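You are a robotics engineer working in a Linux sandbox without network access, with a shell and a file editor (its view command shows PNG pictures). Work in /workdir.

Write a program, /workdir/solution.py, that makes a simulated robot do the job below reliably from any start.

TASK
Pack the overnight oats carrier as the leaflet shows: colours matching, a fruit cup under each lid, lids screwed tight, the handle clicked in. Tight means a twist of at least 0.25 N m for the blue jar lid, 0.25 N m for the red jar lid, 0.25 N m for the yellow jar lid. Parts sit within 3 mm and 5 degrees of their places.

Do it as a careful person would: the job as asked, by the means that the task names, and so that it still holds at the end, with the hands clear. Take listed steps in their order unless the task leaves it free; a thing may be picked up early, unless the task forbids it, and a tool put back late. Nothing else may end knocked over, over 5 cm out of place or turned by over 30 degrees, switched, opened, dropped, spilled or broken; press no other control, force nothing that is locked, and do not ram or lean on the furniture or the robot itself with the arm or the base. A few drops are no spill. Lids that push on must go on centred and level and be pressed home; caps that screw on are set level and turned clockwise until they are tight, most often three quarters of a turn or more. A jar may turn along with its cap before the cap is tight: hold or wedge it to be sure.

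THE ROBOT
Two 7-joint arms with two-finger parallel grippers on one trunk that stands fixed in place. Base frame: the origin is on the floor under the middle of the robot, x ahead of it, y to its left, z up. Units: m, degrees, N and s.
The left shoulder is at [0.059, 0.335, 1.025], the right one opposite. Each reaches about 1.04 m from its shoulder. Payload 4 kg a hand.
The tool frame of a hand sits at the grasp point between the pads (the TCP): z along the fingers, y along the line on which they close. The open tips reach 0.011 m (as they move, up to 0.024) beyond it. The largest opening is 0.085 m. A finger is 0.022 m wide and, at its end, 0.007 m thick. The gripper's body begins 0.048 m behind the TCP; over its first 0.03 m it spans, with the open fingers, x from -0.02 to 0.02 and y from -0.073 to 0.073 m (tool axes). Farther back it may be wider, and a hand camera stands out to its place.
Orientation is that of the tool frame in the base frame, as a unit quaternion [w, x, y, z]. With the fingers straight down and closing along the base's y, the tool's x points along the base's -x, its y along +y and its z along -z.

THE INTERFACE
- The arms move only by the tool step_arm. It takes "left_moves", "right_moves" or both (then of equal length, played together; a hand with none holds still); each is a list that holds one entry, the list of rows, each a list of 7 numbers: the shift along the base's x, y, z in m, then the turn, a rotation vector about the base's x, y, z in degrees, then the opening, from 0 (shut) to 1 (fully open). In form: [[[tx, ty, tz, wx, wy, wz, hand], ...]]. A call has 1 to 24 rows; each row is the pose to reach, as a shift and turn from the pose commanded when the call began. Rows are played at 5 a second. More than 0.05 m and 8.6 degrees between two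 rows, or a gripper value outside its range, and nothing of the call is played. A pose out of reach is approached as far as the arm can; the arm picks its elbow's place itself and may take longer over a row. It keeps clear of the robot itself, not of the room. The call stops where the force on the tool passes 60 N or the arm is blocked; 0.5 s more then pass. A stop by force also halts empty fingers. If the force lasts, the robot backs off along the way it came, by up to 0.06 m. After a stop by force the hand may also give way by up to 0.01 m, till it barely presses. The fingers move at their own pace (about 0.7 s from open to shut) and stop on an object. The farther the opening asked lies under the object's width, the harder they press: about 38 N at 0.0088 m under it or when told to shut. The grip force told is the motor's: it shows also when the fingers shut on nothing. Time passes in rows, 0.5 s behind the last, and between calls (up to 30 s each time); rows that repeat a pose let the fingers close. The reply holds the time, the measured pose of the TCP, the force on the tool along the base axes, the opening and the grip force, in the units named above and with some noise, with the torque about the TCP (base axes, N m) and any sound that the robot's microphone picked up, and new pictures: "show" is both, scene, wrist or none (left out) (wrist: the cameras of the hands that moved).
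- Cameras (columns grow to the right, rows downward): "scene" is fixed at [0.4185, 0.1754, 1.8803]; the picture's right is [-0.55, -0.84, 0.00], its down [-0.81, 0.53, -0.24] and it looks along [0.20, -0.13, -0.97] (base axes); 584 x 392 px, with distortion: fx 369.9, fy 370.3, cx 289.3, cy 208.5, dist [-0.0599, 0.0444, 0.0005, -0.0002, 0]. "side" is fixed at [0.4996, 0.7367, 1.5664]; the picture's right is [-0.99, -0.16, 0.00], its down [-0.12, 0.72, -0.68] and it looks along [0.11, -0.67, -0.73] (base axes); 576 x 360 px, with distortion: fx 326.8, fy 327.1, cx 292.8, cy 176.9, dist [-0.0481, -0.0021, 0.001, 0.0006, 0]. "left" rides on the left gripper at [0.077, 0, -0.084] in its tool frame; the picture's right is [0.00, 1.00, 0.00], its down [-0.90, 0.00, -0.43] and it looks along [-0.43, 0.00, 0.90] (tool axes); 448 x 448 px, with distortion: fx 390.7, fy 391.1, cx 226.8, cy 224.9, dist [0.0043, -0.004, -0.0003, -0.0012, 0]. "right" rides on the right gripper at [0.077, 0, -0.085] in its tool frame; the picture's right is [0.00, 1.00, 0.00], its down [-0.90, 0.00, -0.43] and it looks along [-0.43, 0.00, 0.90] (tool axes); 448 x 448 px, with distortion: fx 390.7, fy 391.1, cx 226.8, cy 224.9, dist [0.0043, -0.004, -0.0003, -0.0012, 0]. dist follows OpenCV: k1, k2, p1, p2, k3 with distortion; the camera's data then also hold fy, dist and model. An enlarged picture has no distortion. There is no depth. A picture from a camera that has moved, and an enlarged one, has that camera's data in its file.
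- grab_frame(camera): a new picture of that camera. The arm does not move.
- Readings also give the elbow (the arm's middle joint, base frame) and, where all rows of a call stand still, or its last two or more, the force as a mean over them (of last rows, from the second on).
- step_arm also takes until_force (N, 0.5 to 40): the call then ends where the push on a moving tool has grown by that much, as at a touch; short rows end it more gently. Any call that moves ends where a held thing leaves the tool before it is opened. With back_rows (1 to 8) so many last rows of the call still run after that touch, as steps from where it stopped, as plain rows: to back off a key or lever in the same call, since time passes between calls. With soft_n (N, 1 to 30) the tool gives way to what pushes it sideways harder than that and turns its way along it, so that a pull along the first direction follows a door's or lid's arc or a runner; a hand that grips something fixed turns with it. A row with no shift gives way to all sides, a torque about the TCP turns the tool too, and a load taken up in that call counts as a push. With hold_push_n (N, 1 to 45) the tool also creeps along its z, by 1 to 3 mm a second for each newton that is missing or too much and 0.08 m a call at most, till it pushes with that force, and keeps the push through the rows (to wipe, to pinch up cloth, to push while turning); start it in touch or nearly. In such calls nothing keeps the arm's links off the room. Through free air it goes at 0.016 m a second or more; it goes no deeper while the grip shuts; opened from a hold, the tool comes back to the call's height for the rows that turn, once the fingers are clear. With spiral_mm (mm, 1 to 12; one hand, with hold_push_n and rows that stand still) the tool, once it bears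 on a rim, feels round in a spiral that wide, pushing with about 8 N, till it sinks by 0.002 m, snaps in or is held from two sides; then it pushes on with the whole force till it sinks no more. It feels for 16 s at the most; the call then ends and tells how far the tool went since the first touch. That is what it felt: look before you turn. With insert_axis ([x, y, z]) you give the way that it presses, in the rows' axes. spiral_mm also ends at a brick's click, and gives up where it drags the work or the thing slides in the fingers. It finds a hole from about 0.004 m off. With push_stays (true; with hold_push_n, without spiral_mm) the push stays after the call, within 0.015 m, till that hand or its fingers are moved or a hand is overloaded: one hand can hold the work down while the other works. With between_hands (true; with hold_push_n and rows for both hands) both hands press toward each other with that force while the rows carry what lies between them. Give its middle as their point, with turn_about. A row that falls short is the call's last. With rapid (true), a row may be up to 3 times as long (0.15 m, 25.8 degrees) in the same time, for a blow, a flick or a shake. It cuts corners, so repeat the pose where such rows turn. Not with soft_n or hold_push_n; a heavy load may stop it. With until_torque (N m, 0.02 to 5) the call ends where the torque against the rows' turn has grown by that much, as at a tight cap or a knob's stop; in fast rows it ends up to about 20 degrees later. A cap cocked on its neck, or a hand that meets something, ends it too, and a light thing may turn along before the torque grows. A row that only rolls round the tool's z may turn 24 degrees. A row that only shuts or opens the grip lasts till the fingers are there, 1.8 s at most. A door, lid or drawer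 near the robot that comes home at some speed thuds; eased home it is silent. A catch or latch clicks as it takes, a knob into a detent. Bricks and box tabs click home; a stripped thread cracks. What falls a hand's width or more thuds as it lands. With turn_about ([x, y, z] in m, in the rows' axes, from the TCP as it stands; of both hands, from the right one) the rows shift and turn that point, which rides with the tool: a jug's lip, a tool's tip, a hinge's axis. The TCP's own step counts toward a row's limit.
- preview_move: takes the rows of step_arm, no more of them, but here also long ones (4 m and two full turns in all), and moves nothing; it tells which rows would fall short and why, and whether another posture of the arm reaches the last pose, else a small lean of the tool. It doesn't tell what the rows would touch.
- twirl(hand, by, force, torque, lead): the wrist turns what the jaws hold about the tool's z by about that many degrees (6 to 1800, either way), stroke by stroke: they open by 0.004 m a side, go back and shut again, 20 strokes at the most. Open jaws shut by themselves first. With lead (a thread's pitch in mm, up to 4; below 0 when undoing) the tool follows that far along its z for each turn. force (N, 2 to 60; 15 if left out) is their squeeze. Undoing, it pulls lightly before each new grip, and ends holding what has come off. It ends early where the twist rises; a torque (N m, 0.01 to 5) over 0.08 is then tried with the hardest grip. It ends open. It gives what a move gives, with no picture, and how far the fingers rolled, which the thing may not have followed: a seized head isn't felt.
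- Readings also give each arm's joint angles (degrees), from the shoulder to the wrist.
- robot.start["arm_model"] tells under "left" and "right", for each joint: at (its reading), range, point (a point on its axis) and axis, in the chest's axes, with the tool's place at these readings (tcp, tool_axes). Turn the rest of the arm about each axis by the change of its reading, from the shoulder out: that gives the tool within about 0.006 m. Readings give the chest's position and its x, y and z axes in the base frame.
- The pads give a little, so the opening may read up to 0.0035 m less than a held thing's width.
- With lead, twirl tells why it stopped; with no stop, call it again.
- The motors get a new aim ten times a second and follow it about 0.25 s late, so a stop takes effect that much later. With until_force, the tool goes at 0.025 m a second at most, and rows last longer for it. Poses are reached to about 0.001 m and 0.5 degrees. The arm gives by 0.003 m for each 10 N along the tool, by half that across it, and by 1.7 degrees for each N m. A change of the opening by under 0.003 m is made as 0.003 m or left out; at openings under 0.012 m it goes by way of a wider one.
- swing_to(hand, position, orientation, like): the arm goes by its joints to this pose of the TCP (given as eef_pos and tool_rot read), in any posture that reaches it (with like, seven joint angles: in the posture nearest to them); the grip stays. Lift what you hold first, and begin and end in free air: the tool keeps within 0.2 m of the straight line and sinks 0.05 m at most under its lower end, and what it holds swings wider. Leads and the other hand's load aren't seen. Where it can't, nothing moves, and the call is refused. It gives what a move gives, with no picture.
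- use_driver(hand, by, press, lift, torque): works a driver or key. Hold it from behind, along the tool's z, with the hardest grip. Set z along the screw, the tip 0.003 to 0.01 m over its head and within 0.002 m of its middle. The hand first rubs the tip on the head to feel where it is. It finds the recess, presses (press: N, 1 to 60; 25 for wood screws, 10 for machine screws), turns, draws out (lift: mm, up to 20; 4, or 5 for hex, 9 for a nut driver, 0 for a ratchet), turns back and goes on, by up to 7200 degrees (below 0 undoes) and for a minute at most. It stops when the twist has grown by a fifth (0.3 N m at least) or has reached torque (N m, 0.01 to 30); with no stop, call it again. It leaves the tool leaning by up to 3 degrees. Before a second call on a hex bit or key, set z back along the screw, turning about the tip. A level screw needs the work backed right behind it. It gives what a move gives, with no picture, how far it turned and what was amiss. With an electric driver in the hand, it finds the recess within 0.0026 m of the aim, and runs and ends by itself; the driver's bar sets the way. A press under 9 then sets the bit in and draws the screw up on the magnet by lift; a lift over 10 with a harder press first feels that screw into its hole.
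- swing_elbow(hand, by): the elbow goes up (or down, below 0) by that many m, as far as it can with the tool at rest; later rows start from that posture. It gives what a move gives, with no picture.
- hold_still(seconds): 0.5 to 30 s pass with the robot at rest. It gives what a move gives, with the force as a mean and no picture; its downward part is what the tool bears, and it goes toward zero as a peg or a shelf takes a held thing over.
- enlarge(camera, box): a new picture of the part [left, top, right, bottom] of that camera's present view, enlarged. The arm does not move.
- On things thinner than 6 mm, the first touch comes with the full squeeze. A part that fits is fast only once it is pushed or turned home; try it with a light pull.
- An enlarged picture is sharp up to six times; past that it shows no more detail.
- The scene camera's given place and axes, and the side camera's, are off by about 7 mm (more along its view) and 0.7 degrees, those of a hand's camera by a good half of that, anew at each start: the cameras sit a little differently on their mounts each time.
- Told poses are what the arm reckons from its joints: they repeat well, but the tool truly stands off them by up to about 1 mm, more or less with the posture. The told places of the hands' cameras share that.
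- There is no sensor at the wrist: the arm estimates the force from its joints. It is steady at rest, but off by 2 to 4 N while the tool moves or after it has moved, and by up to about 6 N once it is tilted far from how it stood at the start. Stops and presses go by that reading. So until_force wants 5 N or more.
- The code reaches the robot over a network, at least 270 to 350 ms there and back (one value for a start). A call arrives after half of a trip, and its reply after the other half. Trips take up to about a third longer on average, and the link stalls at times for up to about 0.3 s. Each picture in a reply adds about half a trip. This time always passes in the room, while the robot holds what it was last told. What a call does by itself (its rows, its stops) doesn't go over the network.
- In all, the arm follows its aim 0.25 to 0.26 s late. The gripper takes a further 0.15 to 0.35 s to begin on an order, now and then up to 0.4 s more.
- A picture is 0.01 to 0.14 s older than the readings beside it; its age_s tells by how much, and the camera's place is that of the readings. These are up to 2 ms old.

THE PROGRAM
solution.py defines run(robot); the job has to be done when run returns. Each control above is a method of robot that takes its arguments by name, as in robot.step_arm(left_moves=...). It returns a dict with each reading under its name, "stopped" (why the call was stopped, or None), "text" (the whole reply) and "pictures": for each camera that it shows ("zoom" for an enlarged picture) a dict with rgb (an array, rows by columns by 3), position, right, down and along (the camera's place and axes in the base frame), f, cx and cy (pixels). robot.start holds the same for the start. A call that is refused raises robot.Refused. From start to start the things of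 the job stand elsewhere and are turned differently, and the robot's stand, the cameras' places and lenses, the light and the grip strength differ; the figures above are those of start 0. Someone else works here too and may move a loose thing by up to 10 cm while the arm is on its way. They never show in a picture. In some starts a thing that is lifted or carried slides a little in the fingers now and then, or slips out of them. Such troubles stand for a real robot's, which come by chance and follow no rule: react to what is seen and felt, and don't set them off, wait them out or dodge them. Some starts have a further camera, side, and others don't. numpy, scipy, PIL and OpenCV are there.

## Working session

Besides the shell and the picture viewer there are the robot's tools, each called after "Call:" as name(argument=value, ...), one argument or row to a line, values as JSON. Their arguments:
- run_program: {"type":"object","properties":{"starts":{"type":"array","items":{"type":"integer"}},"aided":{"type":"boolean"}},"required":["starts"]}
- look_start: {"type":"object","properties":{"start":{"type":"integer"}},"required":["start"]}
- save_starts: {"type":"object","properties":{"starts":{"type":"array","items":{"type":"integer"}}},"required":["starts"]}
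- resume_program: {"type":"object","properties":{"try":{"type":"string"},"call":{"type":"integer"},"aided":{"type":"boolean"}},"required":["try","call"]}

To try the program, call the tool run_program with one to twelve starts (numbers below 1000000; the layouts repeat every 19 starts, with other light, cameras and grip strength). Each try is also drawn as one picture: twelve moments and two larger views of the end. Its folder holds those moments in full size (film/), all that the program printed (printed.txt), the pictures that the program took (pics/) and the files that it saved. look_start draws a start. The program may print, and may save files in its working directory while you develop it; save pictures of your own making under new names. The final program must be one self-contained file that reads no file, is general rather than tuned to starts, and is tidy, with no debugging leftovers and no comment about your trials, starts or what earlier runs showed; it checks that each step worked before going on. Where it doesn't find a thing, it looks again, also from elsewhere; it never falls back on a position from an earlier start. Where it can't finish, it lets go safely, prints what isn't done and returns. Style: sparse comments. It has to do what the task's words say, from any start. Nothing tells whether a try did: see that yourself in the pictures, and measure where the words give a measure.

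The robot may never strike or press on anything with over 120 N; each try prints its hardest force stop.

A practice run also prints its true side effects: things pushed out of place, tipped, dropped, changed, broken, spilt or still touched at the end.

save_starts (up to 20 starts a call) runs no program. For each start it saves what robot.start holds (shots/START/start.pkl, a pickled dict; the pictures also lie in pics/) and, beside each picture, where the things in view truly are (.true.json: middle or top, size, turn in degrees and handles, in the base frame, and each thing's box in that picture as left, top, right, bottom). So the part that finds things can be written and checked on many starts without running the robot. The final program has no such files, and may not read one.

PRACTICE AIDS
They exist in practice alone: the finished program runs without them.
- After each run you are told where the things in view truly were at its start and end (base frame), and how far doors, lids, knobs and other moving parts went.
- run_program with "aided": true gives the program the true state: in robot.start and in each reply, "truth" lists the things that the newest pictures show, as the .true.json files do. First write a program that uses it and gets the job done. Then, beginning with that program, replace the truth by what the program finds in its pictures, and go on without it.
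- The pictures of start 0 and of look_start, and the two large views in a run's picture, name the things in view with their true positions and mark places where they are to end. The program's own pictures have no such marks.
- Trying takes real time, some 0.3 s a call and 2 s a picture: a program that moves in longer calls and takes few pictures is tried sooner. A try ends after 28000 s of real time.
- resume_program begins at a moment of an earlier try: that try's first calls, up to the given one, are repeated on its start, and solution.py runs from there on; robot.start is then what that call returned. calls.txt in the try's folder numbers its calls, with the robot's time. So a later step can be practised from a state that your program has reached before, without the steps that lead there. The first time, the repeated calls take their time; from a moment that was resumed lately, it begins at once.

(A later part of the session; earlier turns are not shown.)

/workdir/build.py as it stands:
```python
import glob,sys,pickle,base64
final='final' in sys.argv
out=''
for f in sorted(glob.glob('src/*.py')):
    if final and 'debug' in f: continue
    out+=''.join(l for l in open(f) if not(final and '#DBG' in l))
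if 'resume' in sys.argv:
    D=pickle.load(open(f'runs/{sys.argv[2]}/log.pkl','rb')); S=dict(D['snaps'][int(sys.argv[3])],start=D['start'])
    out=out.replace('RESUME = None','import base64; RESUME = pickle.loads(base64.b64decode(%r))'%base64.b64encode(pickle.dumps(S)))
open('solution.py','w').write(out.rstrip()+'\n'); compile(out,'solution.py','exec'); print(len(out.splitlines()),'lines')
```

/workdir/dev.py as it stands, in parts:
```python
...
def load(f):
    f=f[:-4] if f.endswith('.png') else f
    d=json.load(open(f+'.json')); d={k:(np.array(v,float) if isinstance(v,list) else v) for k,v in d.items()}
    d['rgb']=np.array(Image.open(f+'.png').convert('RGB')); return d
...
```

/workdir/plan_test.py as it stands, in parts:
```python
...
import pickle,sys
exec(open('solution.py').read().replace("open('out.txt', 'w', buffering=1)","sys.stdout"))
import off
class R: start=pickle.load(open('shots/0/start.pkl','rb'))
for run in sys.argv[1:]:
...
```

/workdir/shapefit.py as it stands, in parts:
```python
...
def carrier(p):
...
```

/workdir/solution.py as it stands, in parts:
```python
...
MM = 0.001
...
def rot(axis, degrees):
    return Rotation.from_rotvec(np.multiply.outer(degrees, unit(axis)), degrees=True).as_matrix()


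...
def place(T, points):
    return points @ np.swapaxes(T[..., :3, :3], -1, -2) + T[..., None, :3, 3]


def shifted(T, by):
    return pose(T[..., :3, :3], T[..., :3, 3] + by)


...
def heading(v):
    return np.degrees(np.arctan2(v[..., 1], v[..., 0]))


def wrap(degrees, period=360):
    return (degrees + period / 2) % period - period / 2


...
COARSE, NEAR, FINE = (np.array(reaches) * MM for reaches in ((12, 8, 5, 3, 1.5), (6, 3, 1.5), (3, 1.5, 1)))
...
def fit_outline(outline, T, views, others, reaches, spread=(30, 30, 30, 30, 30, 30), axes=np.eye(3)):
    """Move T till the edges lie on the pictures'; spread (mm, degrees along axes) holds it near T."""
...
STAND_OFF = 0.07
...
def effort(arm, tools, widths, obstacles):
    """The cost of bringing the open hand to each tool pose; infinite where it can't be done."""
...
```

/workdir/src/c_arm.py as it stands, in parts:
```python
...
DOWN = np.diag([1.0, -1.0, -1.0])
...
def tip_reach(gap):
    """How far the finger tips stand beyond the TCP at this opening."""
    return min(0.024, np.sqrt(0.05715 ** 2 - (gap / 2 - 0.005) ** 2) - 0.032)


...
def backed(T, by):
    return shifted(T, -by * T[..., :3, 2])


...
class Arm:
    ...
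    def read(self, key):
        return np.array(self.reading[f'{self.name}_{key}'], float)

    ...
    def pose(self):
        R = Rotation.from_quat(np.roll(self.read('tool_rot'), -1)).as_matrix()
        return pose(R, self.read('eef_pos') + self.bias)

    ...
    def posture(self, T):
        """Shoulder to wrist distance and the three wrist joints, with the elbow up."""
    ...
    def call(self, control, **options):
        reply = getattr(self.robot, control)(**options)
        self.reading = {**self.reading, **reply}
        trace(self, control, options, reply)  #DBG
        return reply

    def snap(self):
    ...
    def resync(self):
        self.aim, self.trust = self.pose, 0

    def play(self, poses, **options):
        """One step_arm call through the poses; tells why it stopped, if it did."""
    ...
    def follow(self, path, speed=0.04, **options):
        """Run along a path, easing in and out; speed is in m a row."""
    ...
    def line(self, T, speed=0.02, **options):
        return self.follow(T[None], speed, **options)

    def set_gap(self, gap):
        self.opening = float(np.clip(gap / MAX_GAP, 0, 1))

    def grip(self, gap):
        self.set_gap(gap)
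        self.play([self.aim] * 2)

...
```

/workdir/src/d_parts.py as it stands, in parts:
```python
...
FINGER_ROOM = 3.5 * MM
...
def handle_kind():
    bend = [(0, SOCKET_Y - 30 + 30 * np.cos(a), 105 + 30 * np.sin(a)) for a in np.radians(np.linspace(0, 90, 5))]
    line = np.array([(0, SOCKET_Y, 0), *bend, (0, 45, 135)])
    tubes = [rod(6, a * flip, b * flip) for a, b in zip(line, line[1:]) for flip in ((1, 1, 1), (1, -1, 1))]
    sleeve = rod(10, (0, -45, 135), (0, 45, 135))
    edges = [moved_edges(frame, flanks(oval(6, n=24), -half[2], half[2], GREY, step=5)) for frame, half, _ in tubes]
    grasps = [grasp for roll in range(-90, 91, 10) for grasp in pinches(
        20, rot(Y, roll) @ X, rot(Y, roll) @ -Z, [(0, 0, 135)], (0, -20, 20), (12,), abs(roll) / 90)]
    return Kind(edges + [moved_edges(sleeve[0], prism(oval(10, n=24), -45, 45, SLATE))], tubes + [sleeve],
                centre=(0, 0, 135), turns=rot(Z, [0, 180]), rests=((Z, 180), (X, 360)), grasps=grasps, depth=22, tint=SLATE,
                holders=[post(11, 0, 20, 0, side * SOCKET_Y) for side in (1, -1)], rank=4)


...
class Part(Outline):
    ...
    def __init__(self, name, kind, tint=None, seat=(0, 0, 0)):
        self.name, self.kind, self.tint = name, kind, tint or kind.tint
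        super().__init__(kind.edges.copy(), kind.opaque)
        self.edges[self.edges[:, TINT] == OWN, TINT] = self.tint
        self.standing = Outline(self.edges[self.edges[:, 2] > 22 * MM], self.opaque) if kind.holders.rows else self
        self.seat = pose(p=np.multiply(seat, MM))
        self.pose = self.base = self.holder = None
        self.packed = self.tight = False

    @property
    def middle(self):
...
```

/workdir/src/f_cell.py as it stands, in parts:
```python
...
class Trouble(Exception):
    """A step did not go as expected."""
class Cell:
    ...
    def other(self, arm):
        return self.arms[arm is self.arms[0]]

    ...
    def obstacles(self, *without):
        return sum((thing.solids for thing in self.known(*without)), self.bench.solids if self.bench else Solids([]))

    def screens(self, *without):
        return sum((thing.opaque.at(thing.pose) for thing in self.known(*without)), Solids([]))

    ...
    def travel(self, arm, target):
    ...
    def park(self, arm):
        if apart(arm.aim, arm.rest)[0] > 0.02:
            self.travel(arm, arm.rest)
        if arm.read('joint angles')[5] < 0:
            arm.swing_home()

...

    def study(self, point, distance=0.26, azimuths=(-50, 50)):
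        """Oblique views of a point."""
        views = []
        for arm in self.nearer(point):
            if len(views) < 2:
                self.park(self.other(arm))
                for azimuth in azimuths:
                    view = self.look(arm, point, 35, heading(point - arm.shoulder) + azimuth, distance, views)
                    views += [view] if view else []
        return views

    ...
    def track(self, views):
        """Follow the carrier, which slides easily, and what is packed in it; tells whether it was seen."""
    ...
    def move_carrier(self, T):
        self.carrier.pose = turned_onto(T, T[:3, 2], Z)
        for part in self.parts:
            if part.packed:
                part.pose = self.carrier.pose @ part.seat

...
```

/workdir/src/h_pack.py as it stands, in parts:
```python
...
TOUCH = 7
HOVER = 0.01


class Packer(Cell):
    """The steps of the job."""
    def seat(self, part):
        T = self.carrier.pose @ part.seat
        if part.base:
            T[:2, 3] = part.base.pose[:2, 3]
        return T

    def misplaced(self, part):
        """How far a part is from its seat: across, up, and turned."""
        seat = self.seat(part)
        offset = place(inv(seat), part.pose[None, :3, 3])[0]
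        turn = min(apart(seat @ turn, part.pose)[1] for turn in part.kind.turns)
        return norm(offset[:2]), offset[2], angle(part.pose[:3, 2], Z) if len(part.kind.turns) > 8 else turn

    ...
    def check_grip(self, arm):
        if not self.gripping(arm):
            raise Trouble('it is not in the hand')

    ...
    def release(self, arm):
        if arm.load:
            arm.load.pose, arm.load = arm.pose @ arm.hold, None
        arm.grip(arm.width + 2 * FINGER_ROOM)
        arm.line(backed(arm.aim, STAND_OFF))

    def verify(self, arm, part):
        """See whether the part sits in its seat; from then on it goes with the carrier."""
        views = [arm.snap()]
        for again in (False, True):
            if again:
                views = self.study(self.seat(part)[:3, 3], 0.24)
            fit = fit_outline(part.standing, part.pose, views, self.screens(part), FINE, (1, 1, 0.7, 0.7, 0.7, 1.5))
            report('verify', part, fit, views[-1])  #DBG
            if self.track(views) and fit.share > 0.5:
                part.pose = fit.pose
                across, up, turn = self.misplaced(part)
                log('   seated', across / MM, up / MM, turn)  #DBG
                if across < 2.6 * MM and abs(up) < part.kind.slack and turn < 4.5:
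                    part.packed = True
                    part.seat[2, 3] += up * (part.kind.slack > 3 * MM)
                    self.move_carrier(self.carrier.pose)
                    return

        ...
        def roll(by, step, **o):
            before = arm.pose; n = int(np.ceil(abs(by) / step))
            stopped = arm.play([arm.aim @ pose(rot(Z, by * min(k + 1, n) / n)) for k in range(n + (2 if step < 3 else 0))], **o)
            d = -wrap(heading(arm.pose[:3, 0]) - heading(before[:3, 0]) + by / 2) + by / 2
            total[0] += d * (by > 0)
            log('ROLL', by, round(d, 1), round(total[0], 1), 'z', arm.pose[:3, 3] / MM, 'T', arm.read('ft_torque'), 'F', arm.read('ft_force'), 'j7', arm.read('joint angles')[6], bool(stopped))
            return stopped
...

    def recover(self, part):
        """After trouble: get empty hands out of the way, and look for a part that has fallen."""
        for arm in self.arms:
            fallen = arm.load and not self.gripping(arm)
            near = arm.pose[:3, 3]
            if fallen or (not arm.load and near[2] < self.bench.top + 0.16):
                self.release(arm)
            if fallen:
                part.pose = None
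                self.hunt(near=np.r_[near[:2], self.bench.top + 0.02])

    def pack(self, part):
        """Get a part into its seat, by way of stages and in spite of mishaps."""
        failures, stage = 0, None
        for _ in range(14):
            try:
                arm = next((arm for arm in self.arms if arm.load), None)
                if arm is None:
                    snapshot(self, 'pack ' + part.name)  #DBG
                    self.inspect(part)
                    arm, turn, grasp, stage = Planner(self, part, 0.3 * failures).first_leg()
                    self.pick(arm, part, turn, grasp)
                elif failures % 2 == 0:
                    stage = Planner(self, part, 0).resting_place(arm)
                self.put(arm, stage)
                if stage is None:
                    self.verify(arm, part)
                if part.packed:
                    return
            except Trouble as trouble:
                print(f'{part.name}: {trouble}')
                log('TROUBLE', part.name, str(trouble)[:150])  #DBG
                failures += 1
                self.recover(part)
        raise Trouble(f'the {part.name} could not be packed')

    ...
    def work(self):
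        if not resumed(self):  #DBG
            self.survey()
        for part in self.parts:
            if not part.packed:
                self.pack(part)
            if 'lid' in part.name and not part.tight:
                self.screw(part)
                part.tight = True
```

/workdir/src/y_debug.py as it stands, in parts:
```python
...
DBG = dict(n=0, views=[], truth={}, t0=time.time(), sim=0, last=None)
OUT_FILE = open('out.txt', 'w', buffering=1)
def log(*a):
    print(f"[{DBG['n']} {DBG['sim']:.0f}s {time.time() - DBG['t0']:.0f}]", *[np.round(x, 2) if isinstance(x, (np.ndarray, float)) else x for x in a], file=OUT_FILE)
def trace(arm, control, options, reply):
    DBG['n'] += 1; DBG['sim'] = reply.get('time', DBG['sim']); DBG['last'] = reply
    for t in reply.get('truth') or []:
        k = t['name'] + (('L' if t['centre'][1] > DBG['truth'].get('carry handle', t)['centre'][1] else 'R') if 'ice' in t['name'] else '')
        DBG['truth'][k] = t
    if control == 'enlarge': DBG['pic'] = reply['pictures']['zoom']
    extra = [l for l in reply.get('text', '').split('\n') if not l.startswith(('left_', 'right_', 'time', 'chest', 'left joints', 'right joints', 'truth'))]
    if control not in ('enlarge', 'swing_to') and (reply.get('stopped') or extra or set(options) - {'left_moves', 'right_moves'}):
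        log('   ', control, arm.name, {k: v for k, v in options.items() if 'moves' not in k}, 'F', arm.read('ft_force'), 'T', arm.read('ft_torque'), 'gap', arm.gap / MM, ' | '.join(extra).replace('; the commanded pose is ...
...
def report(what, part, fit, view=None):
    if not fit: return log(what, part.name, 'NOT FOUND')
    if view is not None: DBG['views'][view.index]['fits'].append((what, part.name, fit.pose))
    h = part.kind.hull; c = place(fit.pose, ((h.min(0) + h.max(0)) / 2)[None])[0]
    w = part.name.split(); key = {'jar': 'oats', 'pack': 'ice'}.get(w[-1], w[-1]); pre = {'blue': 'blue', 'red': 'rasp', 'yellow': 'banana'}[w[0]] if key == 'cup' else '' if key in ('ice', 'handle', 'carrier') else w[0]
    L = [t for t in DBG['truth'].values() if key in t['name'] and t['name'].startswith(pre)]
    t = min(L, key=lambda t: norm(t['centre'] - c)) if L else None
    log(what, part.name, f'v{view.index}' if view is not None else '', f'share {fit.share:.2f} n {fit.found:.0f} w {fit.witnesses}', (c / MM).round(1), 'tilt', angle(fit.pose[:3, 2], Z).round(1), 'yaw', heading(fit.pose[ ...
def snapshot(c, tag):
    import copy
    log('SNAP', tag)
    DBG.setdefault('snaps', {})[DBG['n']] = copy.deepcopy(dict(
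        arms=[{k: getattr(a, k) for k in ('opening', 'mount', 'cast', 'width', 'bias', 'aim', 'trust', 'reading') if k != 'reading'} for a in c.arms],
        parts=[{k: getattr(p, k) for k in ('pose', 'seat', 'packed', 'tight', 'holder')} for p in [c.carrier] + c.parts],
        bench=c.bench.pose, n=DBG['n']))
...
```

```bash
cd /workdir && grep -E "ROLL|TRUTH|screw" runs/013_start12/out.txt | cut -c1-230 | head -90
```

```text
[181 409s 727] SNAP screw blue lid
[181 409s 727] screw left [0.06  inf] (np.float64(0.642779618854533), np.float64(0.0), np.float64(68.04325301556428), np.float64(143.55360860664783))
[184 420s 742] screw blue lid v63 share 0.59 n 48 w 1 [637.8  78.3 835.2] tilt 0.1 yaw 0.1 err [-0.2  0.3  0.2] 0
[187 426s 753] TRUTH [('blue oats jar', 90.0, [0.638, 0.078, 0.795]), ('blue jar lid', -87.0, [0.638, 0.078, 0.835]), ('jar carrier', -90.0, [0.661, 0.0, 0.771])]
[188 432s 784] ROLL 145 144.8 144.8 z [637.58  77.93 848.5 ] T [0.12 0.07 0.2 ] F [-2.3  0.6  7.6] j7 -23.1 False
[189 436s 809] ROLL 145 144.8 289.6 z [638.28  77.53 847.5 ] T [-0.18  0.08  0.18] F [-0.8 -0.7  6.1] j7 116.9 False
[191 443s 821] ROLL -290 -290.2 289.6 z [637.78  77.53 842.3 ] T [ 0.14 -0.09  0.  ] F [-0.2  0.  -0.4] j7 -116.0 False
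[193 445s 828] TRUTH [('blue oats jar', 89.0, [0.638, 0.077, 0.795]), ('blue jar lid', -16.0, [0.638, 0.077, 0.833]), ('jar carrier', -90.0, [0.661, 0.0, 0.771])]
[194 453s 865] ROLL 140 139.8 429.4 z [638.56  76.31 842.1 ] T [-0.24  0.14  0.05] F [-1.4  0.1  7.8] j7 11.4 False
[195 453s 866] TRUTH [('blue oats jar', 89.0, [0.638, 0.077, 0.795]), ('blue jar lid', -156.0, [0.638, 0.076, 0.832]), ('jar carrier', -90.0, [0.661, 0.0, 0.771])]
[196 455s 876] ROLL 5 5.4 434.8 z [638.65  76.09 842.1 ] T [-0.25  0.14  0.12] F [-1.2  0.9  7.7] j7 15.9 False
[197 457s 884] ROLL 5 5.1 439.9 z [638.55  76.09 842.1 ] T [-0.14  0.15  0.22] F [-0.9 -0.5  8.2] j7 20.4 False
[198 458s 892] ROLL 5 4.6 444.4 z [638.55  75.99 842.1 ] T [-0.15 -0.12  0.02] F [-1.2 -0.8  7.8] j7 24.5 False
[199 460s 900] ROLL 5 5.1 449.5 z [638.55  76.19 842.  ] T [-0.16 -0.09  0.09] F [-1.7 -1.5  8.8] j7 29.0 False
[200 461s 908] ROLL 5 4.9 454.4 z [638.55  76.29 841.9 ] T [-0.14 -0.04  0.04] F [-2.5 -1.4  7.6] j7 33.4 False
[201 463s 916] ROLL 5 5.4 459.8 z [638.45  76.39 841.9 ] T [0.03 0.08 0.22] F [-2.3 -2.   7.9] j7 38.2 False
[202 463s 918] TRUTH [('blue oats jar', 89.0, [0.638, 0.077, 0.795]), ('blue jar lid', 173.0, [0.638, 0.076, 0.832]), ('jar carrier', -90.0, [0.662, 0.0, 0.771])]
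[203 465s 926] ROLL 5 4.8 464.5 z [638.45  76.26 841.8 ] T [-0.12  0.09  0.12] F [-2.1 -1.1  7.2] j7 42.4 False
[204 467s 934] ROLL 5 5.0 469.5 z [638.25  76.46 841.8 ] T [-0.24  0.06  0.14] F [-1.8  0.2  7.4] j7 46.9 False
[205 468s 941] ROLL 5 5.1 474.6 z [637.95  76.76 841.8 ] T [-0.28  0.09  0.17] F [-1.8 -1.1  7.7] j7 51.4 False
[206 470s 950] ROLL 5 5.0 479.6 z [638.05  76.86 841.7 ] T [-0.1   0.2   0.23] F [-1.5 -1.   8.8] j7 55.6 False
[207 472s 958] ROLL 5 4.8 484.4 z [637.65  77.06 841.7 ] T [0.1  0.28 0.13] F [-1.3 -1.2  7.7] j7 59.8 False
[208 473s 966] ROLL 5 5.0 489.4 z [638.05  76.96 841.5 ] T [0.22 0.29 0.05] F [-2.7 -1.5  8.7] j7 64.1 False
[209 473s 968] TRUTH [('blue oats jar', 89.0, [0.638, 0.077, 0.795]), ('blue jar lid', 144.0, [0.638, 0.077, 0.831]), ('jar carrier', -90.0, [0.662, 0.0, 0.771])]
[210 475s 977] ROLL 5 5.0 494.4 z [637.52  77.24 841.53] T [0.13 0.38 0.12] F [-2.2 -1.2  7.4] j7 68.6 False
[211 477s 985] ROLL 5 5.1 499.5 z [637.82  77.24 841.43] T [0.08 0.56 0.07] F [-2.  -0.4  7.8] j7 73.0 False
[212 478s 994] ROLL 5 5.3 504.8 z [638.12  77.24 840.93] T [-0.11  0.34 -0.01] F [-1.9  0.1  7.9] j7 77.7 False
[213 480s 1002] ROLL 5 4.7 509.5 z [638.02  77.34 840.83] T [0.06 0.27 0.18] F [-2.3 -0.5  7.7] j7 81.6 False
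[214 482s 1010] ROLL 5 4.8 514.3 z [637.62  77.44 840.93] T [0.07 0.31 0.08] F [-1.8 -0.3  7.5] j7 85.8 False
[215 483s 1019] ROLL 5 5.1 519.4 z [637.62  77.44 840.83] T [0.07 0.2  0.15] F [-2.4  0.3  7.6] j7 90.2 False
[216 483s 1020] TRUTH [('blue oats jar', 89.0, [0.638, 0.077, 0.795]), ('blue jar lid', 114.0, [0.638, 0.077, 0.831]), ('jar carrier', -90.0, [0.662, 0.0, 0.771])]
[217 485s 1029] ROLL 5 5.0 524.4 z [637.8   77.64 840.75] T [0.21 0.19 0.05] F [-2.   0.2  7.6] j7 94.6 False
[218 487s 1038] ROLL 5 5.1 529.5 z [637.6   77.44 840.75] T [-0.01  0.2   0.17] F [-2.2  0.4  7.6] j7 98.9 False
[219 488s 1045] ROLL 5 4.9 534.3 z [638.    77.64 840.65] T [0.21 0.26 0.21] F [-2.5  0.2  7.4] j7 103.3 False
[220 490s 1054] ROLL 5 5.1 539.5 z [638.    77.44 840.55] T [0.32 0.38 0.09] F [-2.1  0.4  8.6] j7 107.7 False
[221 492s 1061] ROLL 5 5.0 544.4 z [637.5   77.84 840.75] T [0.34 0.25 0.17] F [-1.9 -0.1  6.9] j7 112.1 False
[222 493s 1067] ROLL 5 4.6 549.0 z [637.8   78.14 840.55] T [0.37 0.18 0.39] F [-2.   0.6  7.4] j7 116.0 False
[223 493s 1069] TRUTH [('blue oats jar', 86.0, [0.639, 0.078, 0.795]), ('blue jar lid', 84.0, [0.638, 0.078, 0.831]), ('jar carrier', -90.0, [0.662, 0.0, 0.771])]
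[224 495s 1076] ROLL 5 5.1 554.1 z [639.48  79.12 840.04] T [ 0.11 -0.05  0.4 ] F [-0.3  1.1  7.9] j7 120.6 False
[225 497s 1085] ROLL 5 4.5 558.6 z [639.18  78.52 839.84] T [ 0.16 -0.05  0.55] F [-0.7  0.9  8.2] j7 124.4 False
[226 497s 1087] TRUTH [('blue oats jar', 85.0, [0.639, 0.078, 0.795]), ('blue jar lid', 81.0, [0.638, 0.078, 0.83]), ('jar carrier', -91.0, [0.662, -0.001, 0.771])]
[229 501s 1098] screwed blue lid v72 share 0.74 n 60 w 1 [638.5  78.3 831.3] tilt 0.8 yaw -0.4 err [-0.5  0.3  1.3] 0
[253 570s 1297] SNAP screw red lid
[253 570s 1297] screw right [0.44 0.43] (np.float64(0.678108135882332), np.float64(0.0), np.float64(74.99918355381143), np.float64(140.29486365210823))
[256 579s 1309] screw red lid v80 share 0.88 n 71 w 1 [638.8  -1.8 834.8] tilt 0.1 yaw -0.5 err [-0.2  1.2 -0.2] 0
[259 585s 1320] TRUTH [('red oats jar', 0.0, [0.639, -0.002, 0.795]), ('red jar lid', 89.0, [0.639, -0.002, 0.835]), ('jar carrier', -90.0, [0.662, -0.002, 0.771])]
[260 592s 1351] ROLL 145 144.8 144.8 z [638.72  -0.88 849.03] T [0.01 0.01 0.14] F [-2.3 -0.3  7.8] j7 -7.3 False
[261 596s 1380] ROLL 145 145.0 289.8 z [638.62  -0.58 847.83] T [-0.05  0.29  0.24] F [-1.2 -0.3  6.9] j7 -140.6 False
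[263 604s 1396] ROLL -290 -289.9 289.8 z [638.92  -1.88 842.03] T [0.01 0.05 0.06] F [-0.4 -0.2  0.3] j7 117.4 False
[265 606s 1403] TRUTH [('red oats jar', -1.0, [0.639, -0.002, 0.795]), ('red jar lid', 159.0, [0.639, -0.002, 0.833]), ('jar carrier', -90.0, [0.662, -0.002, 0.771])]
[266 612s 1437] ROLL 140 139.6 429.4 z [639.    -0.57 839.03] T [-0.19 -0.04  0.12] F [-5.9 -2.9 18. ] j7 -15.1 False
[267 612s 1438] TRUTH [('red oats jar', -1.0, [0.64, -0.001, 0.795]), ('red jar lid', 20.0, [0.64, -0.001, 0.831]), ('jar carrier', -91.0, [0.663, -0.002, 0.771])]
[268 614s 1448] ROLL 5 5.1 434.5 z [639.11  -0.35 838.53] T [-0.06  0.02  0.24] F [-6.7 -4.2 18.9] j7 -19.7 False
[269 615s 1456] ROLL 5 5.3 439.8 z [639.41  -0.15 838.43] T [-0.15  0.3   0.26] F [-5.9 -2.9 20.4] j7 -24.6 False
[270 617s 1462] ROLL 5 4.6 444.4 z [639.61  -0.05 838.23] T [-0.2   0.22  0.19] F [-5.7 -3.2 19. ] j7 -28.7 False
[271 619s 1468] ROLL 5 5.1 449.5 z [639.81   0.05 837.93] T [-0.2   0.16  0.21] F [-4.9 -1.8 19.6] j7 -33.3 False
[272 620s 1475] ROLL 5 5.1 454.5 z [639.91   0.35 837.33] T [-0.14  0.19  0.26] F [-4.7 -2.5 19.4] j7 -37.9 False
[273 622s 1481] ROLL 5 5.2 459.7 z [640.11   0.45 837.03] T [-0.18  0.18  0.23] F [-4.5 -2.  20.8] j7 -42.7 False
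[274 622s 1483] TRUTH [('red oats jar', -1.0, [0.64, 0.0, 0.795]), ('red jar lid', -10.0, [0.64, 0.0, 0.831]), ('jar carrier', -91.0, [0.663, -0.001, 0.771])]
[275 624s 1491] ROLL 5 4.9 464.6 z [640.42   0.62 836.88] T [-0.21  0.2   0.17] F [-4.4 -1.9 18.4] j7 -47.3 False
[276 625s 1497] ROLL 5 4.9 469.6 z [640.62   0.72 836.58] T [-0.39  0.15  0.15] F [-4.8 -1.6 19.9] j7 -51.9 False
[277 627s 1503] ROLL 5 5.1 474.7 z [640.72   0.82 836.48] T [-0.38  0.23  0.22] F [-4.5 -1.7 19.5] j7 -56.5 False
[278 628s 1510] ROLL 5 4.8 479.4 z [640.72   0.82 836.38] T [-0.28 -0.01  0.11] F [-4.2 -0.9 19.8] j7 -61.0 False
[279 630s 1517] ROLL 5 5.3 484.7 z [640.62   0.62 835.98] T [-0.32  0.28  0.15] F [-5.1 -1.5 19.9] j7 -65.6 False
[280 632s 1523] ROLL 5 5.3 490.0 z [640.52   0.52 835.88] T [-0.46  0.16  0.12] F [-3.3 -0.2 20. ] j7 -70.5 False
[281 632s 1525] TRUTH [('red oats jar', -1.0, [0.641, 0.0, 0.795]), ('red jar lid', -40.0, [0.641, 0.0, 0.831]), ('jar carrier', -91.0, [0.663, -0.001, 0.771])]
[282 634s 1532] ROLL 5 4.6 494.6 z [640.54   0.44 835.71] T [-0.3   0.08  0.14] F [-4.2 -0.8 20.1] j7 -74.8 False
[283 635s 1538] ROLL 5 4.8 499.5 z [640.74   0.44 835.51] T [-0.44  0.11  0.12] F [-3.3  0.6 20.2] j7 -78.9 False
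[284 637s 1544] ROLL 5 5.0 504.5 z [640.54   0.74 835.41] T [-0.29  0.23  0.03] F [-2.4 -0.1 18.6] j7 -83.4 False
[285 638s 1551] ROLL 5 4.9 509.4 z [640.54   0.74 835.21] T [-0.3   0.41  0.07] F [-2.7 -0.3 19.9] j7 -88.0 False
[286 640s 1558] ROLL 5 5.2 514.6 z [640.64   0.84 834.91] T [-0.27  0.46  0.04] F [-3.9 -1.6 20.1] j7 -92.6 False
[287 642s 1565] ROLL 5 4.9 519.5 z [640.74   0.44 834.71] T [-0.22  0.36  0.13] F [-4.  -1.7 19.6] j7 -97.0 False
[288 642s 1567] TRUTH [('red oats jar', -1.0, [0.641, 0.0, 0.795]), ('red jar lid', -70.0, [0.641, 0.0, 0.831]), ('jar carrier', -91.0, [0.664, -0.001, 0.771])]
[289 644s 1579] ROLL 5 5.0 524.5 z [640.83   0.46 834.53] T [-0.34  0.27  0.21] F [-4.2 -1.5 21.2] j7 -101.3 False
[290 645s 1590] ROLL 5 5.0 529.5 z [640.73   0.46 834.33] T [-0.06  0.38  0.18] F [-2.2 -1.8 20.2] j7 -106.0 False
[291 647s 1600] ROLL 5 4.9 534.4 z [640.73   0.46 834.23] T [-0.08  0.33  0.25] F [-3.  -1.3 18.9] j7 -110.5 False
[292 648s 1611] ROLL 5 5.3 539.7 z [640.83   0.46 833.93] T [-0.18  0.13  0.19] F [-4.8 -1.7 20.3] j7 -115.0 False
[293 650s 1622] ROLL 5 4.9 544.6 z [640.83   0.76 832.93] T [-0.07  0.41  0.2 ] F [-1.5 -1.4 18.8] j7 -119.5 False
[294 652s 1631] ROLL 5 4.8 549.4 z [640.53   1.16 830.83] T [-0.19  0.29  0.34] F [-3.7 -0.8 19.4] j7 -123.9 False
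[295 652s 1633] TRUTH [('red oats jar', -1.0, [0.641, 0.0, 0.795]), ('red jar lid', -95.0, [0.641, 0.0, 0.83]), ('jar carrier', -91.0, [0.664, -0.001, 0.771])]
[296 654s 1645] ROLL 5 4.8 554.2 z [639.94   0.47 830.15] T [-0.14  0.44  0.34] F [-5.1 -3.  19.9] j7 -128.3 False
[297 655s 1655] ROLL 5 5.0 559.2 z [640.14   0.57 828.75] T [-0.08  0.28  0.42] F [-5.4 -2.1 18.8] j7 -132.7 False
[298 657s 1664] ROLL 5 4.7 563.9 z [640.14   1.07 827.35] T [0.04 0.26 0.62] F [-4.  -2.4 18.9] j7 -137.0 False
[299 658s 1672] ROLL 5 4.8 568.8 z [640.74   1.37 825.55] T [-0.02  0.1   0.67] F [-3.5 -2.1 18. ] j7 -141.2 False
[300 660s 1680] ROLL 5 4.2 573.0 z [642.14   2.07 825.65] T [-0.25  0.01  1.1 ] F [-2.1  0.1 19.5] j7 -144.9 False
[301 660s 1682] TRUTH [('red oats jar', -6.0, [0.642, 0.0, 0.795]), ('red jar lid', -105.0, [0.642, 0.0, 0.83]), ('jar carrier', -92.0, [0.666, -0.001, 0.771])]
[304 664s 1693] screwed red lid v89 share 0.59 n 49 w 1 [641.6   1.1 830.3] tilt 0.5 yaw -1.6 err [-0.4  1.1  0.3] 0
[324 715s 1782] SNAP screw yellow lid
[324 715s 1782] screw right [ inf 0.08] (np.float64(0.6464457045825147), np.float64(0.0), np.float64(68.72923901747686), np.float64(146.39388566866214))
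[326 718s 1786] screw yellow lid v96 share 0.89 n 71 w 1 [639.8 -76.4 835.1] tilt 0.4 yaw -1.8 err [-0.2  1.6  0.1] 0
```

```bash
cd /workdir && ls runs/013_start12 && tail -30 runs/013_start12/out.txt | cut -c1-200; grep SNAP runs/013_start12/out.txt | head -20; head -c 1500 runs/013_start12/printed.txt
```

```text
calls.txt
film
film.png
log.pkl
out.txt
pics
printed.txt
solution.py
[502 1141s 2666] TROUBLE blue spoon no grasp reaches it
[502 1141s 2666] SNAP pack blue spoon
[505 1150s 2676]    aim [ 0.01 -0.01  0.05  0.07  0.08  0.08] 5 [-0.6  1.  -0. ]
[508 1159s 2684]    aim [ 0.13 -0.39  0.6   0.05  0.09  0.22] 5 [-0.59  0.99  0.05]
[508 1159s 2684] inspect blue spoon v149 share 0.87 n 103 w 2 [ 715.4 -248.6  805. ] tilt 0.0 yaw 0.6 err [-0.6  1.4 -1. ] 0
[508 1159s 2684] plan blue spoon left target 0 of 34 cost inf pick inf g 0.0 [ 0.   12.12 95.  ] 60.0
[508 1159s 2684] TROUBLE blue spoon no grasp reaches it
[508 1159s 2684] SNAP pack blue spoon
[511 1169s 2694]    aim [ 0.56  0.05 -0.41 -0.06  0.14 -0.08] 5 [-0.58  0.99  0.05]
[514 1178s 2706]    aim [-0.64 -0.31 -0.24  0.32  0.05  0.05] 5 [-0.59  0.98  0.09]
[514 1178s 2706] inspect blue spoon v151 share 0.86 n 102 w 2 [ 715.5 -248.5  805.2] tilt 0.0 yaw 0.8 err [-0.5  1.5 -0.8] 0
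[514 1178s 2706] plan blue spoon left target 0 of 34 cost inf pick inf g 0.0 [ 0.   12.12 95.  ] 60.0
[514 1178s 2706] TROUBLE blue spoon no grasp reaches it
[514 1178s 2706] SNAP pack blue spoon
[517 1187s 2714]    aim [ 0.18  0.31 -0.35  0.11  0.06 -0.06] 5 [-0.57  1.02  0.05]
[520 1196s 2724]    aim [ 0.55 -0.2  -0.26  0.02 -0.1  -0.13] 5 [-0.55  1.04 -0.01]
[520 1196s 2724] inspect blue spoon v153 share 0.86 n 102 w 2 [ 715.7 -248.5  805.2] tilt 0.0 yaw 0.9 err [-0.3  1.5 -0.8] 0
[520 1196s 2724] plan blue spoon left target 0 of 34 cost inf pick inf g 0.0 [ 0.   12.12 95.  ] 60.0
[520 1196s 2724] TROUBLE blue spoon no grasp reaches it
[520 1196s 2724] Traceback (most recent call last):
  File "solution.py", line 1551, in run
    Packer(robot).work()
    ~~~~~~~~~~~~~~~~~~^^
  File "solution.py", line 1494, in work
    self.pack(part)
    ~~~~~~~~~^^^^^^
  File "solution.py", line 1476, in pack
    raise Trouble(f'the {part.name} could not be packed')
<run_path>.Trouble: the blue spoon could not be packed

[45 86s 127] SNAP pack blue jar
[65 146s 232] SNAP pack red jar
[84 186s 309] SNAP pack yellow jar
[103 226s 389] SNAP pack blue cup
[122 268s 465] SNAP pack red cup
[140 305s 530] SNAP pack yellow cup
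[161 359s 627] SNAP pack blue lid
[181 409s 727] SNAP screw blue lid
[229 501s 1098] SNAP pack red lid
[253 570s 1297] SNAP screw red lid
[304 664s 1693] SNAP pack yellow lid
[324 715s 1782] SNAP screw yellow lid
[381 813s 2211] SNAP pack left ice pack
[398 852s 2276] SNAP pack left ice pack
[417 898s 2350] SNAP pack right ice pack
[437 946s 2429] SNAP pack blue spoon
[442 957s 2445] SNAP pack blue spoon
[448 976s 2470] SNAP pack blue spoon
[454 994s 2494] SNAP pack blue spoon
[460 1013s 2516] SNAP pack blue spoon
blue spoon: no grasp reaches it
blue spoon: no grasp reaches it
blue spoon: no grasp reaches it
blue spoon: no grasp reaches it
blue spoon: no grasp reaches it
blue spoon: no grasp reaches it
blue spoon: no grasp reaches it
blue spoon: no grasp reaches it
blue spoon: no grasp reaches it
blue spoon: no grasp reaches it
blue spoon: no grasp reaches it
blue spoon: no grasp reaches it
blue spoon: no grasp reaches it
blue spoon: no grasp reaches it
```

```bash
cd /workdir && head -c 1200 runs/013_start12/calls.txt; echo; grep -E "hold_push" runs/013_start12/out.txt | sed -n '3,6p' | cut -c1-400; grep -iE "sound|click|thud|heard" -h runs/*/out.txt | cut -c1-260 | head; nproc; free -g | head -2
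```

```text
1 8.2 s swing_to
2 15.2 s swing_to
3 18.9 s step_arm
4 19.2 s enlarge
5 21.4 s step_arm
6 21.7 s enlarge
7 24.3 s step_arm
8 24.5 s enlarge
9 27.1 s step_arm
10 27.3 s enlarge
11 31.3 s step_arm
12 31.5 s enlarge
13 34.5 s step_arm
14 34.8 s enlarge
15 36.9 s step_arm
16 37.2 s enlarge
17 40.0 s step_arm
18 40.2 s enlarge
19 42.2 s step_arm
20 42.5 s enlarge
21 45.6 s step_arm
22 45.9 s enlarge
23 49.0 s step_arm
24 49.3 s enlarge
25 53.0 s step_arm
26 57.4 s step_arm
27 57.7 s enlarge
28 60.0 s step_arm
29 60.3 s enlarge
30 64.2 s step_arm
31 64.5 s enlarge
32 67.5 s step_arm
33 67.8 s enlarge
34 71.5 s step_arm
35 71.8 s enlarge
36 74.5 s step_arm
37 74.8 s enlarge
38 77.0 s step_arm
39 77.3 s enlarge
40 79.2 s step_arm
41 79.5 s enlarge
42 82.7 s step_arm
43 82.9 s enlarge
44 86.2 s step_arm
45 86.5 s enlarge
46 103.2 s step_arm
47 106.8 s step_arm
48 107.1 s enlarge
49 110.0 s step_arm
50 110.3 s enlarge
51 115.0 s step_arm
52 119.1 s step_arm
53 119.5 s enlarge
54 123.5 s step_arm
55 125.2 s step_arm
56 126.8 s step_arm
57 127.1 s enlarge
58 131.8 s step_arm
59 136.2 s step_arm
60 137.3 s step_arm
61 137.7 s enlarge
62 142.1 s step_arm
63 143.9 s step_arm
64 145.8 s step_arm
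6
[194 453s 865]     step_arm left {'hold_push_n': 8, 'until_torque': 0.3} F [-1.4  0.1  7.8] T [-0.24  0.14  0.05] gap 56.7 
[196 455s 876]     step_arm left {'hold_push_n': 8} F [-1.2  0.9  7.7] T [-0.25  0.14  0.12] gap 56.7 
[197 457s 884]     step_arm left {'hold_push_n': 8} F [-0.9 -0.5  8.2] T [-0.14  0.15  0.22] gap 56.7 
[198 458s 892]     step_arm left {'hold_push_n': 8} F [-1.2 -0.8  7.8] T [-0.15 -0.12  0.02] gap 56.7 
2
               total        used        free      shared  buff/cache   available
Mem:               3           0           3           0           0           3
```

```bash
cd /workdir && python3 build.py && python3 plan_test.py 011_start0 2>&1 | grep -E "plan|stage|grasp" | cut -c1-200 | tail -14
```

```text
1555 lines
[0 0s 1] plan red jar right target 0 of 1 cost 1.96 pick 0.72 g 0.57 [-13.81   0.    56.16] 45.0
[0 0s 1] plan yellow jar right target 0 of 1 cost 1.88 pick 0.3 g 0.23 [-4.79  0.   50.77] 60.0
[0 0s 2] plan blue cup left target 0 of 1 cost 0.87 pick 0.6 g 0.02 [-6.31  0.   38.31] 15.0
[0 0s 2] plan red cup left target 0 of 1 cost 0.39 pick 0.07 g 0.02 [-6.31  0.   38.31] 15.0
[0 0s 2] plan yellow cup left target 0 of 1 cost 0.71 pick 0.09 g 0.02 [-6.31  0.   38.31] 15.0
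[0 0s 2] plan blue lid right target 0 of 1 cost 0.38 pick 0.19 g 0.07 [-2.87  0.   29.72] 15.0
[0 0s 2] plan red lid right target 0 of 1 cost 0.18 pick 0.11 g 0.0 [-2.87  0.   25.72] 15.0
[0 0s 2] plan yellow lid right target 0 of 1 cost 0.0 pick 0.0 g 0.0 [ 0.    0.   26.09] 0.0
[0 0s 2] plan left ice pack left target 0 of 1 cost 1.0 pick 0.07 g 0.57 [ 0.    1.72 12.42] 15.0
[0 0s 2] plan right ice pack right target 0 of 1 cost 1.11 pick 0.15 g 0.88 [ 0.    1.72 20.42] 15.0
[0 0s 2] plan blue spoon right target 0 of 1 cost 1.61 pick 0.49 g 0.08 [  0.    -4.79 106.16] 20.0
[0 0s 3] plan red spoon right target 0 of 1 cost 1.37 pick 0.43 g 0.08 [  0.    -2.43 106.79] 10.0
[0 0s 3] plan yellow spoon right target 0 of 1 cost 1.06 pick 0.35 g 0.08 [  0.    -2.43 106.79] 10.0
[0 0s 3] plan handle right target 0 of 1 cost 1.03 pick 0.54 g 0.22 [ -3.86  -4.1  145.6 ] 27.99
```

```bash
cd /workdir && python3 - <<'EOF'
import re
s=open('src/h_pack.py').read()
a=s.index("    def verify(self, arm, part):"); b=s.index("    def recover(self, part):")
new='''    def verify(self, part, views=()):
        """See whether the part sits in its seat; from then on it goes with the carrier."""
        part.packed = False
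        for distance in (None, 0.24, 0.28)[not views:]:
            if distance:
                views = self.study(place(self.seat(part), part.kind.centre[None] / 2)[0], distance)
            seen = self.track(views)
            fit = fit_outline(part.standing, part.pose, views, self.screens(part), NEAR[bool(views[1:]) - 1:], (1, 1, 2, 0.7, 0.7, 1.5))
            report('verify', part, fit, views[-1])  #DBG
            if seen and fit.share > 0.5:
                part.pose = fit.pose
                across, up, turn = self.misplaced(part)
                log('   seated', across / MM, up / MM, turn)  #DBG
                if across < 2.6 * MM and -3 * MM < up < part.kind.slack and turn < 4.5:
                    part.packed, part.proud = True, up * (part.kind.slack > 3 * MM)
                    return self.move_carrier(self.carrier.pose)

    def come_over(self, part, point, yaws, width, roll=0):
        """Bring an upright hand over a point of a packed part, with its wrist rolled about as asked."""
        tools = pose(rot(Z, heading(self.carrier.pose[:3, 0]) + yaws) @ DOWN, point + tip_reach(width) * Z)
        costs = np.array([effort(arm, tools, width, self.obstacles(part)) + np.abs(self.wound(arm, tools) - roll) / 100
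                          for arm in self.arms])
        if np.isinf(costs.min()):
            raise Trouble('it is out of reach')
        hand, yaw = np.unravel_index(costs.argmin(), costs.shape)
        arm, tool = self.arms[hand], tools[yaw]
        self.park(self.other(arm))
        arm.width = width
        arm.set_gap(width and width + 2 * FINGER_ROOM)
        self.travel(arm, backed(tool, STAND_OFF))
        view, before = arm.snap(), part.middle
        self.track([view])
        fit = fit_outline(part, part.pose, [view], self.screens(part), FINE, (1, 1, 0.3, 0.3, 0.3, 1))
        report('over', part, fit, view)  #DBG
        log('   over', arm.name, arm.posture(tool), self.wound(arm, tool))  #DBG
        if fit.share < 0.3:
            raise Trouble('it has moved')
        part.pose = fit.pose
        return arm, shifted(tool, (part.middle - before) * [1, 1, 0])

    def wound(self, arm, tools):
        return -arm.posture(tools)[3]

    def screw(self, lid):
        """Turn a lid in long strokes, then step by step till it is felt to be tight."""
        width = lid.kind.widths[0]
        arm, tool = self.come_over(lid, lid.pose[:3, 3] + 0.012 * Z, np.arange(0, 360, 5), width, -STROKE / 2)
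        if arm.follow(np.array([backed(tool, STAND_OFF - 0.01), tool]), 0.005, until_force=TOUCH + 2):
            raise Trouble('the fingers met something')
        turned, twists = 0, [0]
        for _ in range(4):
            arm.grip(width - lid.kind.squeeze)
            self.check_grip(arm)
            stroke = 0
            while stroke < STROKE - 5 and twists[-1] < TIGHT and sum(twist > SNUG for twist in twists) < 5:
                free = min(THREAD - 15 - lid.turned, STROKE - stroke)
                went = arm.roll(*((free, 18) if free > 10 else (4, 2)), hold_push_n=8, until_torque=0.3)
                stroke, lid.turned = stroke + went, lid.turned + went
                twists.append(arm.twist())
                log('ROLL', round(went, 1), round(lid.turned, 1), 'z', arm.pose[:3, 3] / MM, 'T', twists[-1], 'j7', arm.read('joint angles')[6])  #DBG
            if stroke < STROKE - 5 or twists[-1] >= TIGHT:
                break
            arm.grip(width + 2 * FINGER_ROOM)
            arm.resync()
            arm.roll(-stroke, 20)
            arm.line(shifted(tool, -2 * MM * Z))
        self.release(arm)
        return max(twists) > SNUG

    def click(self, handle):
        """Press the handle home with the tips of the shut fingers."""
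        arm, tool = self.come_over(handle, handle.middle + 0.01 * Z, np.array([0, 180]), 0)
        if not arm.follow(np.array([backed(tool, 0.01), backed(tool, -0.006)]), 0.005, until_force=TOUCH):
            raise Trouble('the fingers did not meet it')
        log('touched', (arm.pose - tool)[:3, 3] / MM)  #DBG
        for push in (10, 20, 30, 45):
            arm.play([arm.aim] * 10, hold_push_n=push)
            log('pressed', push, (arm.pose - tool)[:3, 3] / MM, arm.reading['text'][-400:] if push == 10 else '', list(arm.reading) if push == 10 else '')  #DBG
            if 'click' in arm.reading['text']:
                break
        heard = 'click' in arm.reading['text']
        arm.line(backed(tool, STAND_OFF))
        return heard

    def fasten(self, part):
        snapshot(self, 'fasten ' + part.name)  #DBG
        felt = self.screw(part) if part.base else self.click(part)
        part.proud = 0
        self.move_carrier(self.carrier.pose)
        self.verify(part)
        log('FASTENED', part.name, felt, part.packed, part.proud / MM)  #DBG
        part.tight = True

'''
s=s[:a]+new+s[b:]
s=s.replace("self.verify(arm, part)","self.verify(part, [arm.snap()])")
s=s.replace("""            if 'lid' in part.name and not part.tight:
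                self.screw(part)
                part.tight = True
""","""            if part.kind.slack > 3 * MM and not part.tight:
                self.fasten(part)
        for arm in self.arms:
            self.park(arm)
""")
s=s.replace("HOVER = 0.01\n","HOVER = 0.01\nTHREAD, STROKE = 540, 290\nSNUG, TIGHT = 0.33, 0.5\n")
s=s.replace("NEAR[bool(views[1:]) - 1:]","FINE")
s=s.replace("for _ in range(14):\n            try:","for _ in range(14):\n            if failures > 5:\n                break\n            try:")
open('src/h_pack.py','w').write(s)

s=open('src/c_arm.py').read()
s=s.replace('''    def set_gap(self, gap):''','''    def roll(self, by, step, **options):
        """Turn the upright tool about its own axis, in rows of step degrees; gives how far it went."""
        before, angles = heading(self.pose[:3, 0]), np.linspace(0, by, int(np.ceil(abs(by) / step)) + 1)[1:]
        self.play(self.aim @ pose(rot(Z, angles)), **options)
        return wrap(before - heading(self.pose[:3, 0]) - by / 2) + by / 2

    def twist(self):
        """The mean torque against a clockwise turn."""
        torques = [self.read('ft_torque')[2]]
        for _ in range(3):
            self.call('hold_still', seconds=0.5)
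            torques.append(self.read('ft_torque')[2])
        log('   torques', np.array(torques), self.reading['text'] if DBG.setdefault('once', DBG['n']) == DBG['n'] else '')  #DBG
        return np.mean(torques)

    def set_gap(self, gap):''')
open('src/c_arm.py','w').write(s)

s=open('src/d_parts.py').read()
s=s.replace("        self.packed = self.tight = False\n","        self.packed = self.tight = False\n        self.proud = self.turned = 0.0\n")
s=s.replace("for side in (1, -1)], rank=4)","for side in (1, -1)], rank=4, slack=12)")
open('src/d_parts.py','w').write(s)
s=open('src/f_cell.py').read()
s=s.replace("part.pose = self.carrier.pose @ part.seat","part.pose = shifted(self.carrier.pose @ part.seat, part.proud * Z)")
s=s.replace("#DBG\n\n\n\n    def study","#DBG\n\n    def study")
open('src/f_cell.py','w').write(s)
s=open('src/y_debug.py').read()
s=s.replace("('pose', 'seat', 'packed', 'tight', 'holder')","('pose', 'packed', 'tight', 'holder', 'proud', 'turned')").replace("if control not in ('enlarge', 'swing_to')","if control not in ('enlarge', 'swing_to', 'hold_still')")
open('src/y_debug.py','w').write(s)
EOF
python3 build.py; cat > /tmp/t.py <<'EOF'
import pickle,sys
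exec(open('solution.py').read().replace("open('out.txt', 'w', buffering=1)","sys.stdout"))
class R: start=pickle.load(open('shots/0/start.pkl','rb'))
c=Packer(R)
for arm in c.arms:
    T=pose(DOWN,[.637,0,.85])
    for a in (0,20,40): print(arm.name,a,arm.posture(T@pose(rot(Z,a)))[3])
EOF
python3 /tmp/t.py; grep -E "screw (left|right)" runs/013_start*/out.txt | cut -c1-200;  grep -E "ROLL 145" runs/013_start6/out.txt | cut -c1-200
```

```text
1604 lines
left 0 29.766264307523688
left 20 9.766264307523693
left 40 -10.23373569247631
right 0 -29.766264307523688
right 20 -49.76626430752369
right 40 -69.7662643075237
runs/013_start12/out.txt:[181 409s 727] screw left [0.06  inf] (np.float64(0.642779618854533), np.float64(0.0), np.float64(68.04325301556428), np.float64(143.55360860664783))
runs/013_start12/out.txt:[253 570s 1297] screw right [0.44 0.43] (np.float64(0.678108135882332), np.float64(0.0), np.float64(74.99918355381143), np.float64(140.29486365210823))
runs/013_start12/out.txt:[324 715s 1782] screw right [ inf 0.08] (np.float64(0.6464457045825147), np.float64(0.0), np.float64(68.72923901747686), np.float64(146.39388566866214))
runs/013_start6/out.txt:[198 456s 803] screw left [0.07  inf] (np.float64(0.6448939972387068), np.float64(0.0), np.float64(68.52741648474321), np.float64(143.57573222680864))
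runs/013_start6/out.txt:[264 594s 1243] screw right [0.42 0.41] (np.float64(0.6767700862357089), np.float64(0.0), np.float64(74.79352993285518), np.float64(140.22882423839314))
runs/013_start6/out.txt:[336 740s 1708] screw right [ inf 0.06] (np.float64(0.6417136139999071), np.float64(0.0), np.float64(67.97155197984205), np.float64(146.3031178854076))
[205 479s 857] ROLL 145 144.7 144.7 z [637.81  77.11 850.62] T [0.17 0.34 0.26] F [-0.7  0.3  6.4] j7 -23.4 False
[206 484s 882] ROLL 145 145.0 289.7 z [637.41  77.21 849.52] T [0.14 0.33 0.17] F [1.3 0.8 9.1] j7 116.7 False
[271 616s 1303] ROLL 145 144.9 144.9 z [636.15  -0.56 850.05] T [ 0.17 -0.5   0.05] F [-3.1 -1.9  6.4] j7 -4.5 False
[272 621s 1330] ROLL 145 144.9 289.8 z [636.15  -0.96 848.85] T [-0.15 -0.08  0.01] F [-3.  -2.9  6.3] j7 -138.3 False
[342 754s 1752] ROLL 145 50.7 50.7 z [635.24 -78.88 850.95] T [ 0.08 -0.01  0.08] F [-0.1 -0.6  0.9] j7 84.8 True
[343 758s 1771] ROLL 145 144.9 195.6 z [635.34 -78.48 849.55] T [ 0.19 -0.16  0.07] F [-4.1 -2.7  7.2] j7 -43.9 False
```

```bash
cd /workdir && grep -E "^\[(33[6-9]|34[0-3]) " runs/013_start6/out.txt | cut -c1-420; python3 - <<'EOF'
s=open('/workdir/src/h_pack.py').read()
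s=s.replace("np.abs(self.wound(arm, tools) - roll) / 100","np.abs(arm.posture(tools)[3] - roll) / 20")
s=s.replace('''    def wound(self, arm, tools):
        return -arm.posture(tools)[3]

''','').replace(", self.wound(arm, tool))",")").replace("width, -STROKE / 2)","width, STROKE / 2)")
open('/workdir/src/h_pack.py','w').write(s)
EOF
python3 build.py
```

```text
[336 740s 1708]    aim [ 0.25 -0.22 -0.34  0.09  0.02  0.03] 1 [ 0.88 -0.39 -0.09]
[336 740s 1708] verify yellow lid v102 share 0.85 n 72 w 1 [635.8 -78.3 835.2] tilt 0.4 yaw -32.5 err [ 0.8 -0.3  0.2] 0
[336 740s 1708] track carrier v102 share 0.88 n 116 w 1 [661.8  -1.1 771.2] tilt 0.0 yaw -2.5 err [ 0.8 -0.1  0.2] 0
[336 740s 1708]    seated 1.5 4.55 0.45
[336 740s 1708] SNAP screw yellow lid
[336 740s 1708] screw right [ inf 0.06] (np.float64(0.6417136139999071), np.float64(0.0), np.float64(67.97155197984205), np.float64(146.3031178854076))
[338 742s 1711]    aim [ 0.51 -0.54 -0.45  0.13 -0.01 -0.46] 2 [ 0.85 -0.4  -0.17]
[338 742s 1711] screw yellow lid v103 share 0.88 n 71 w 1 [635.4 -78.3 835.8] tilt 0.3 yaw -2.6 err [ 0.4 -0.3  0.8] 0
[339 747s 1716]     step_arm right {'until_force': 9} F [-3.3 -0.3  2.8] T [ 0.11 -0.61 -0.16] gap 64.4 
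[341 749s 1726]    aim [ 0.1  -0.46  0.74  0.11 -0.08  0.03] 3 [ 0.84 -0.38 -0.15]
[341 749s 1726] TRUTH [('yellow oats jar', 88.0, [0.635, -0.079, 0.795]), ('yellow jar lid', -114.0, [0.635, -0.079, 0.835]), ('jar carrier', -93.0, [0.661, -0.001, 0.771])]
[342 754s 1752]     step_arm right {'hold_push_n': 8, 'until_torque': 0.3} F [-0.1 -0.6  0.9] T [ 0.08 -0.01  0.08] gap 56.4 stopped in row 3 (right hand): the torque grew by the amount asked
[342 754s 1752] ROLL 145 50.7 50.7 z [635.24 -78.88 850.95] T [ 0.08 -0.01  0.08] F [-0.1 -0.6  0.9] j7 84.8 True
[343 758s 1771]     step_arm right {'hold_push_n': 8, 'until_torque': 0.3} F [-4.1 -2.7  7.2] T [ 0.19 -0.16  0.07] gap 56.4 
[343 758s 1771] ROLL 145 144.9 195.6 z [635.34 -78.48 849.55] T [ 0.19 -0.16  0.07] F [-4.1 -2.7  7.2] j7 -43.9 False
1601 lines
```

```bash
cd /workdir && sed -i 's/hold_push_n=8, until_torque=0.3/hold_push_n=8, until_torque=0.4/' src/h_pack.py && python3 build.py
```

```text
1601 lines
```

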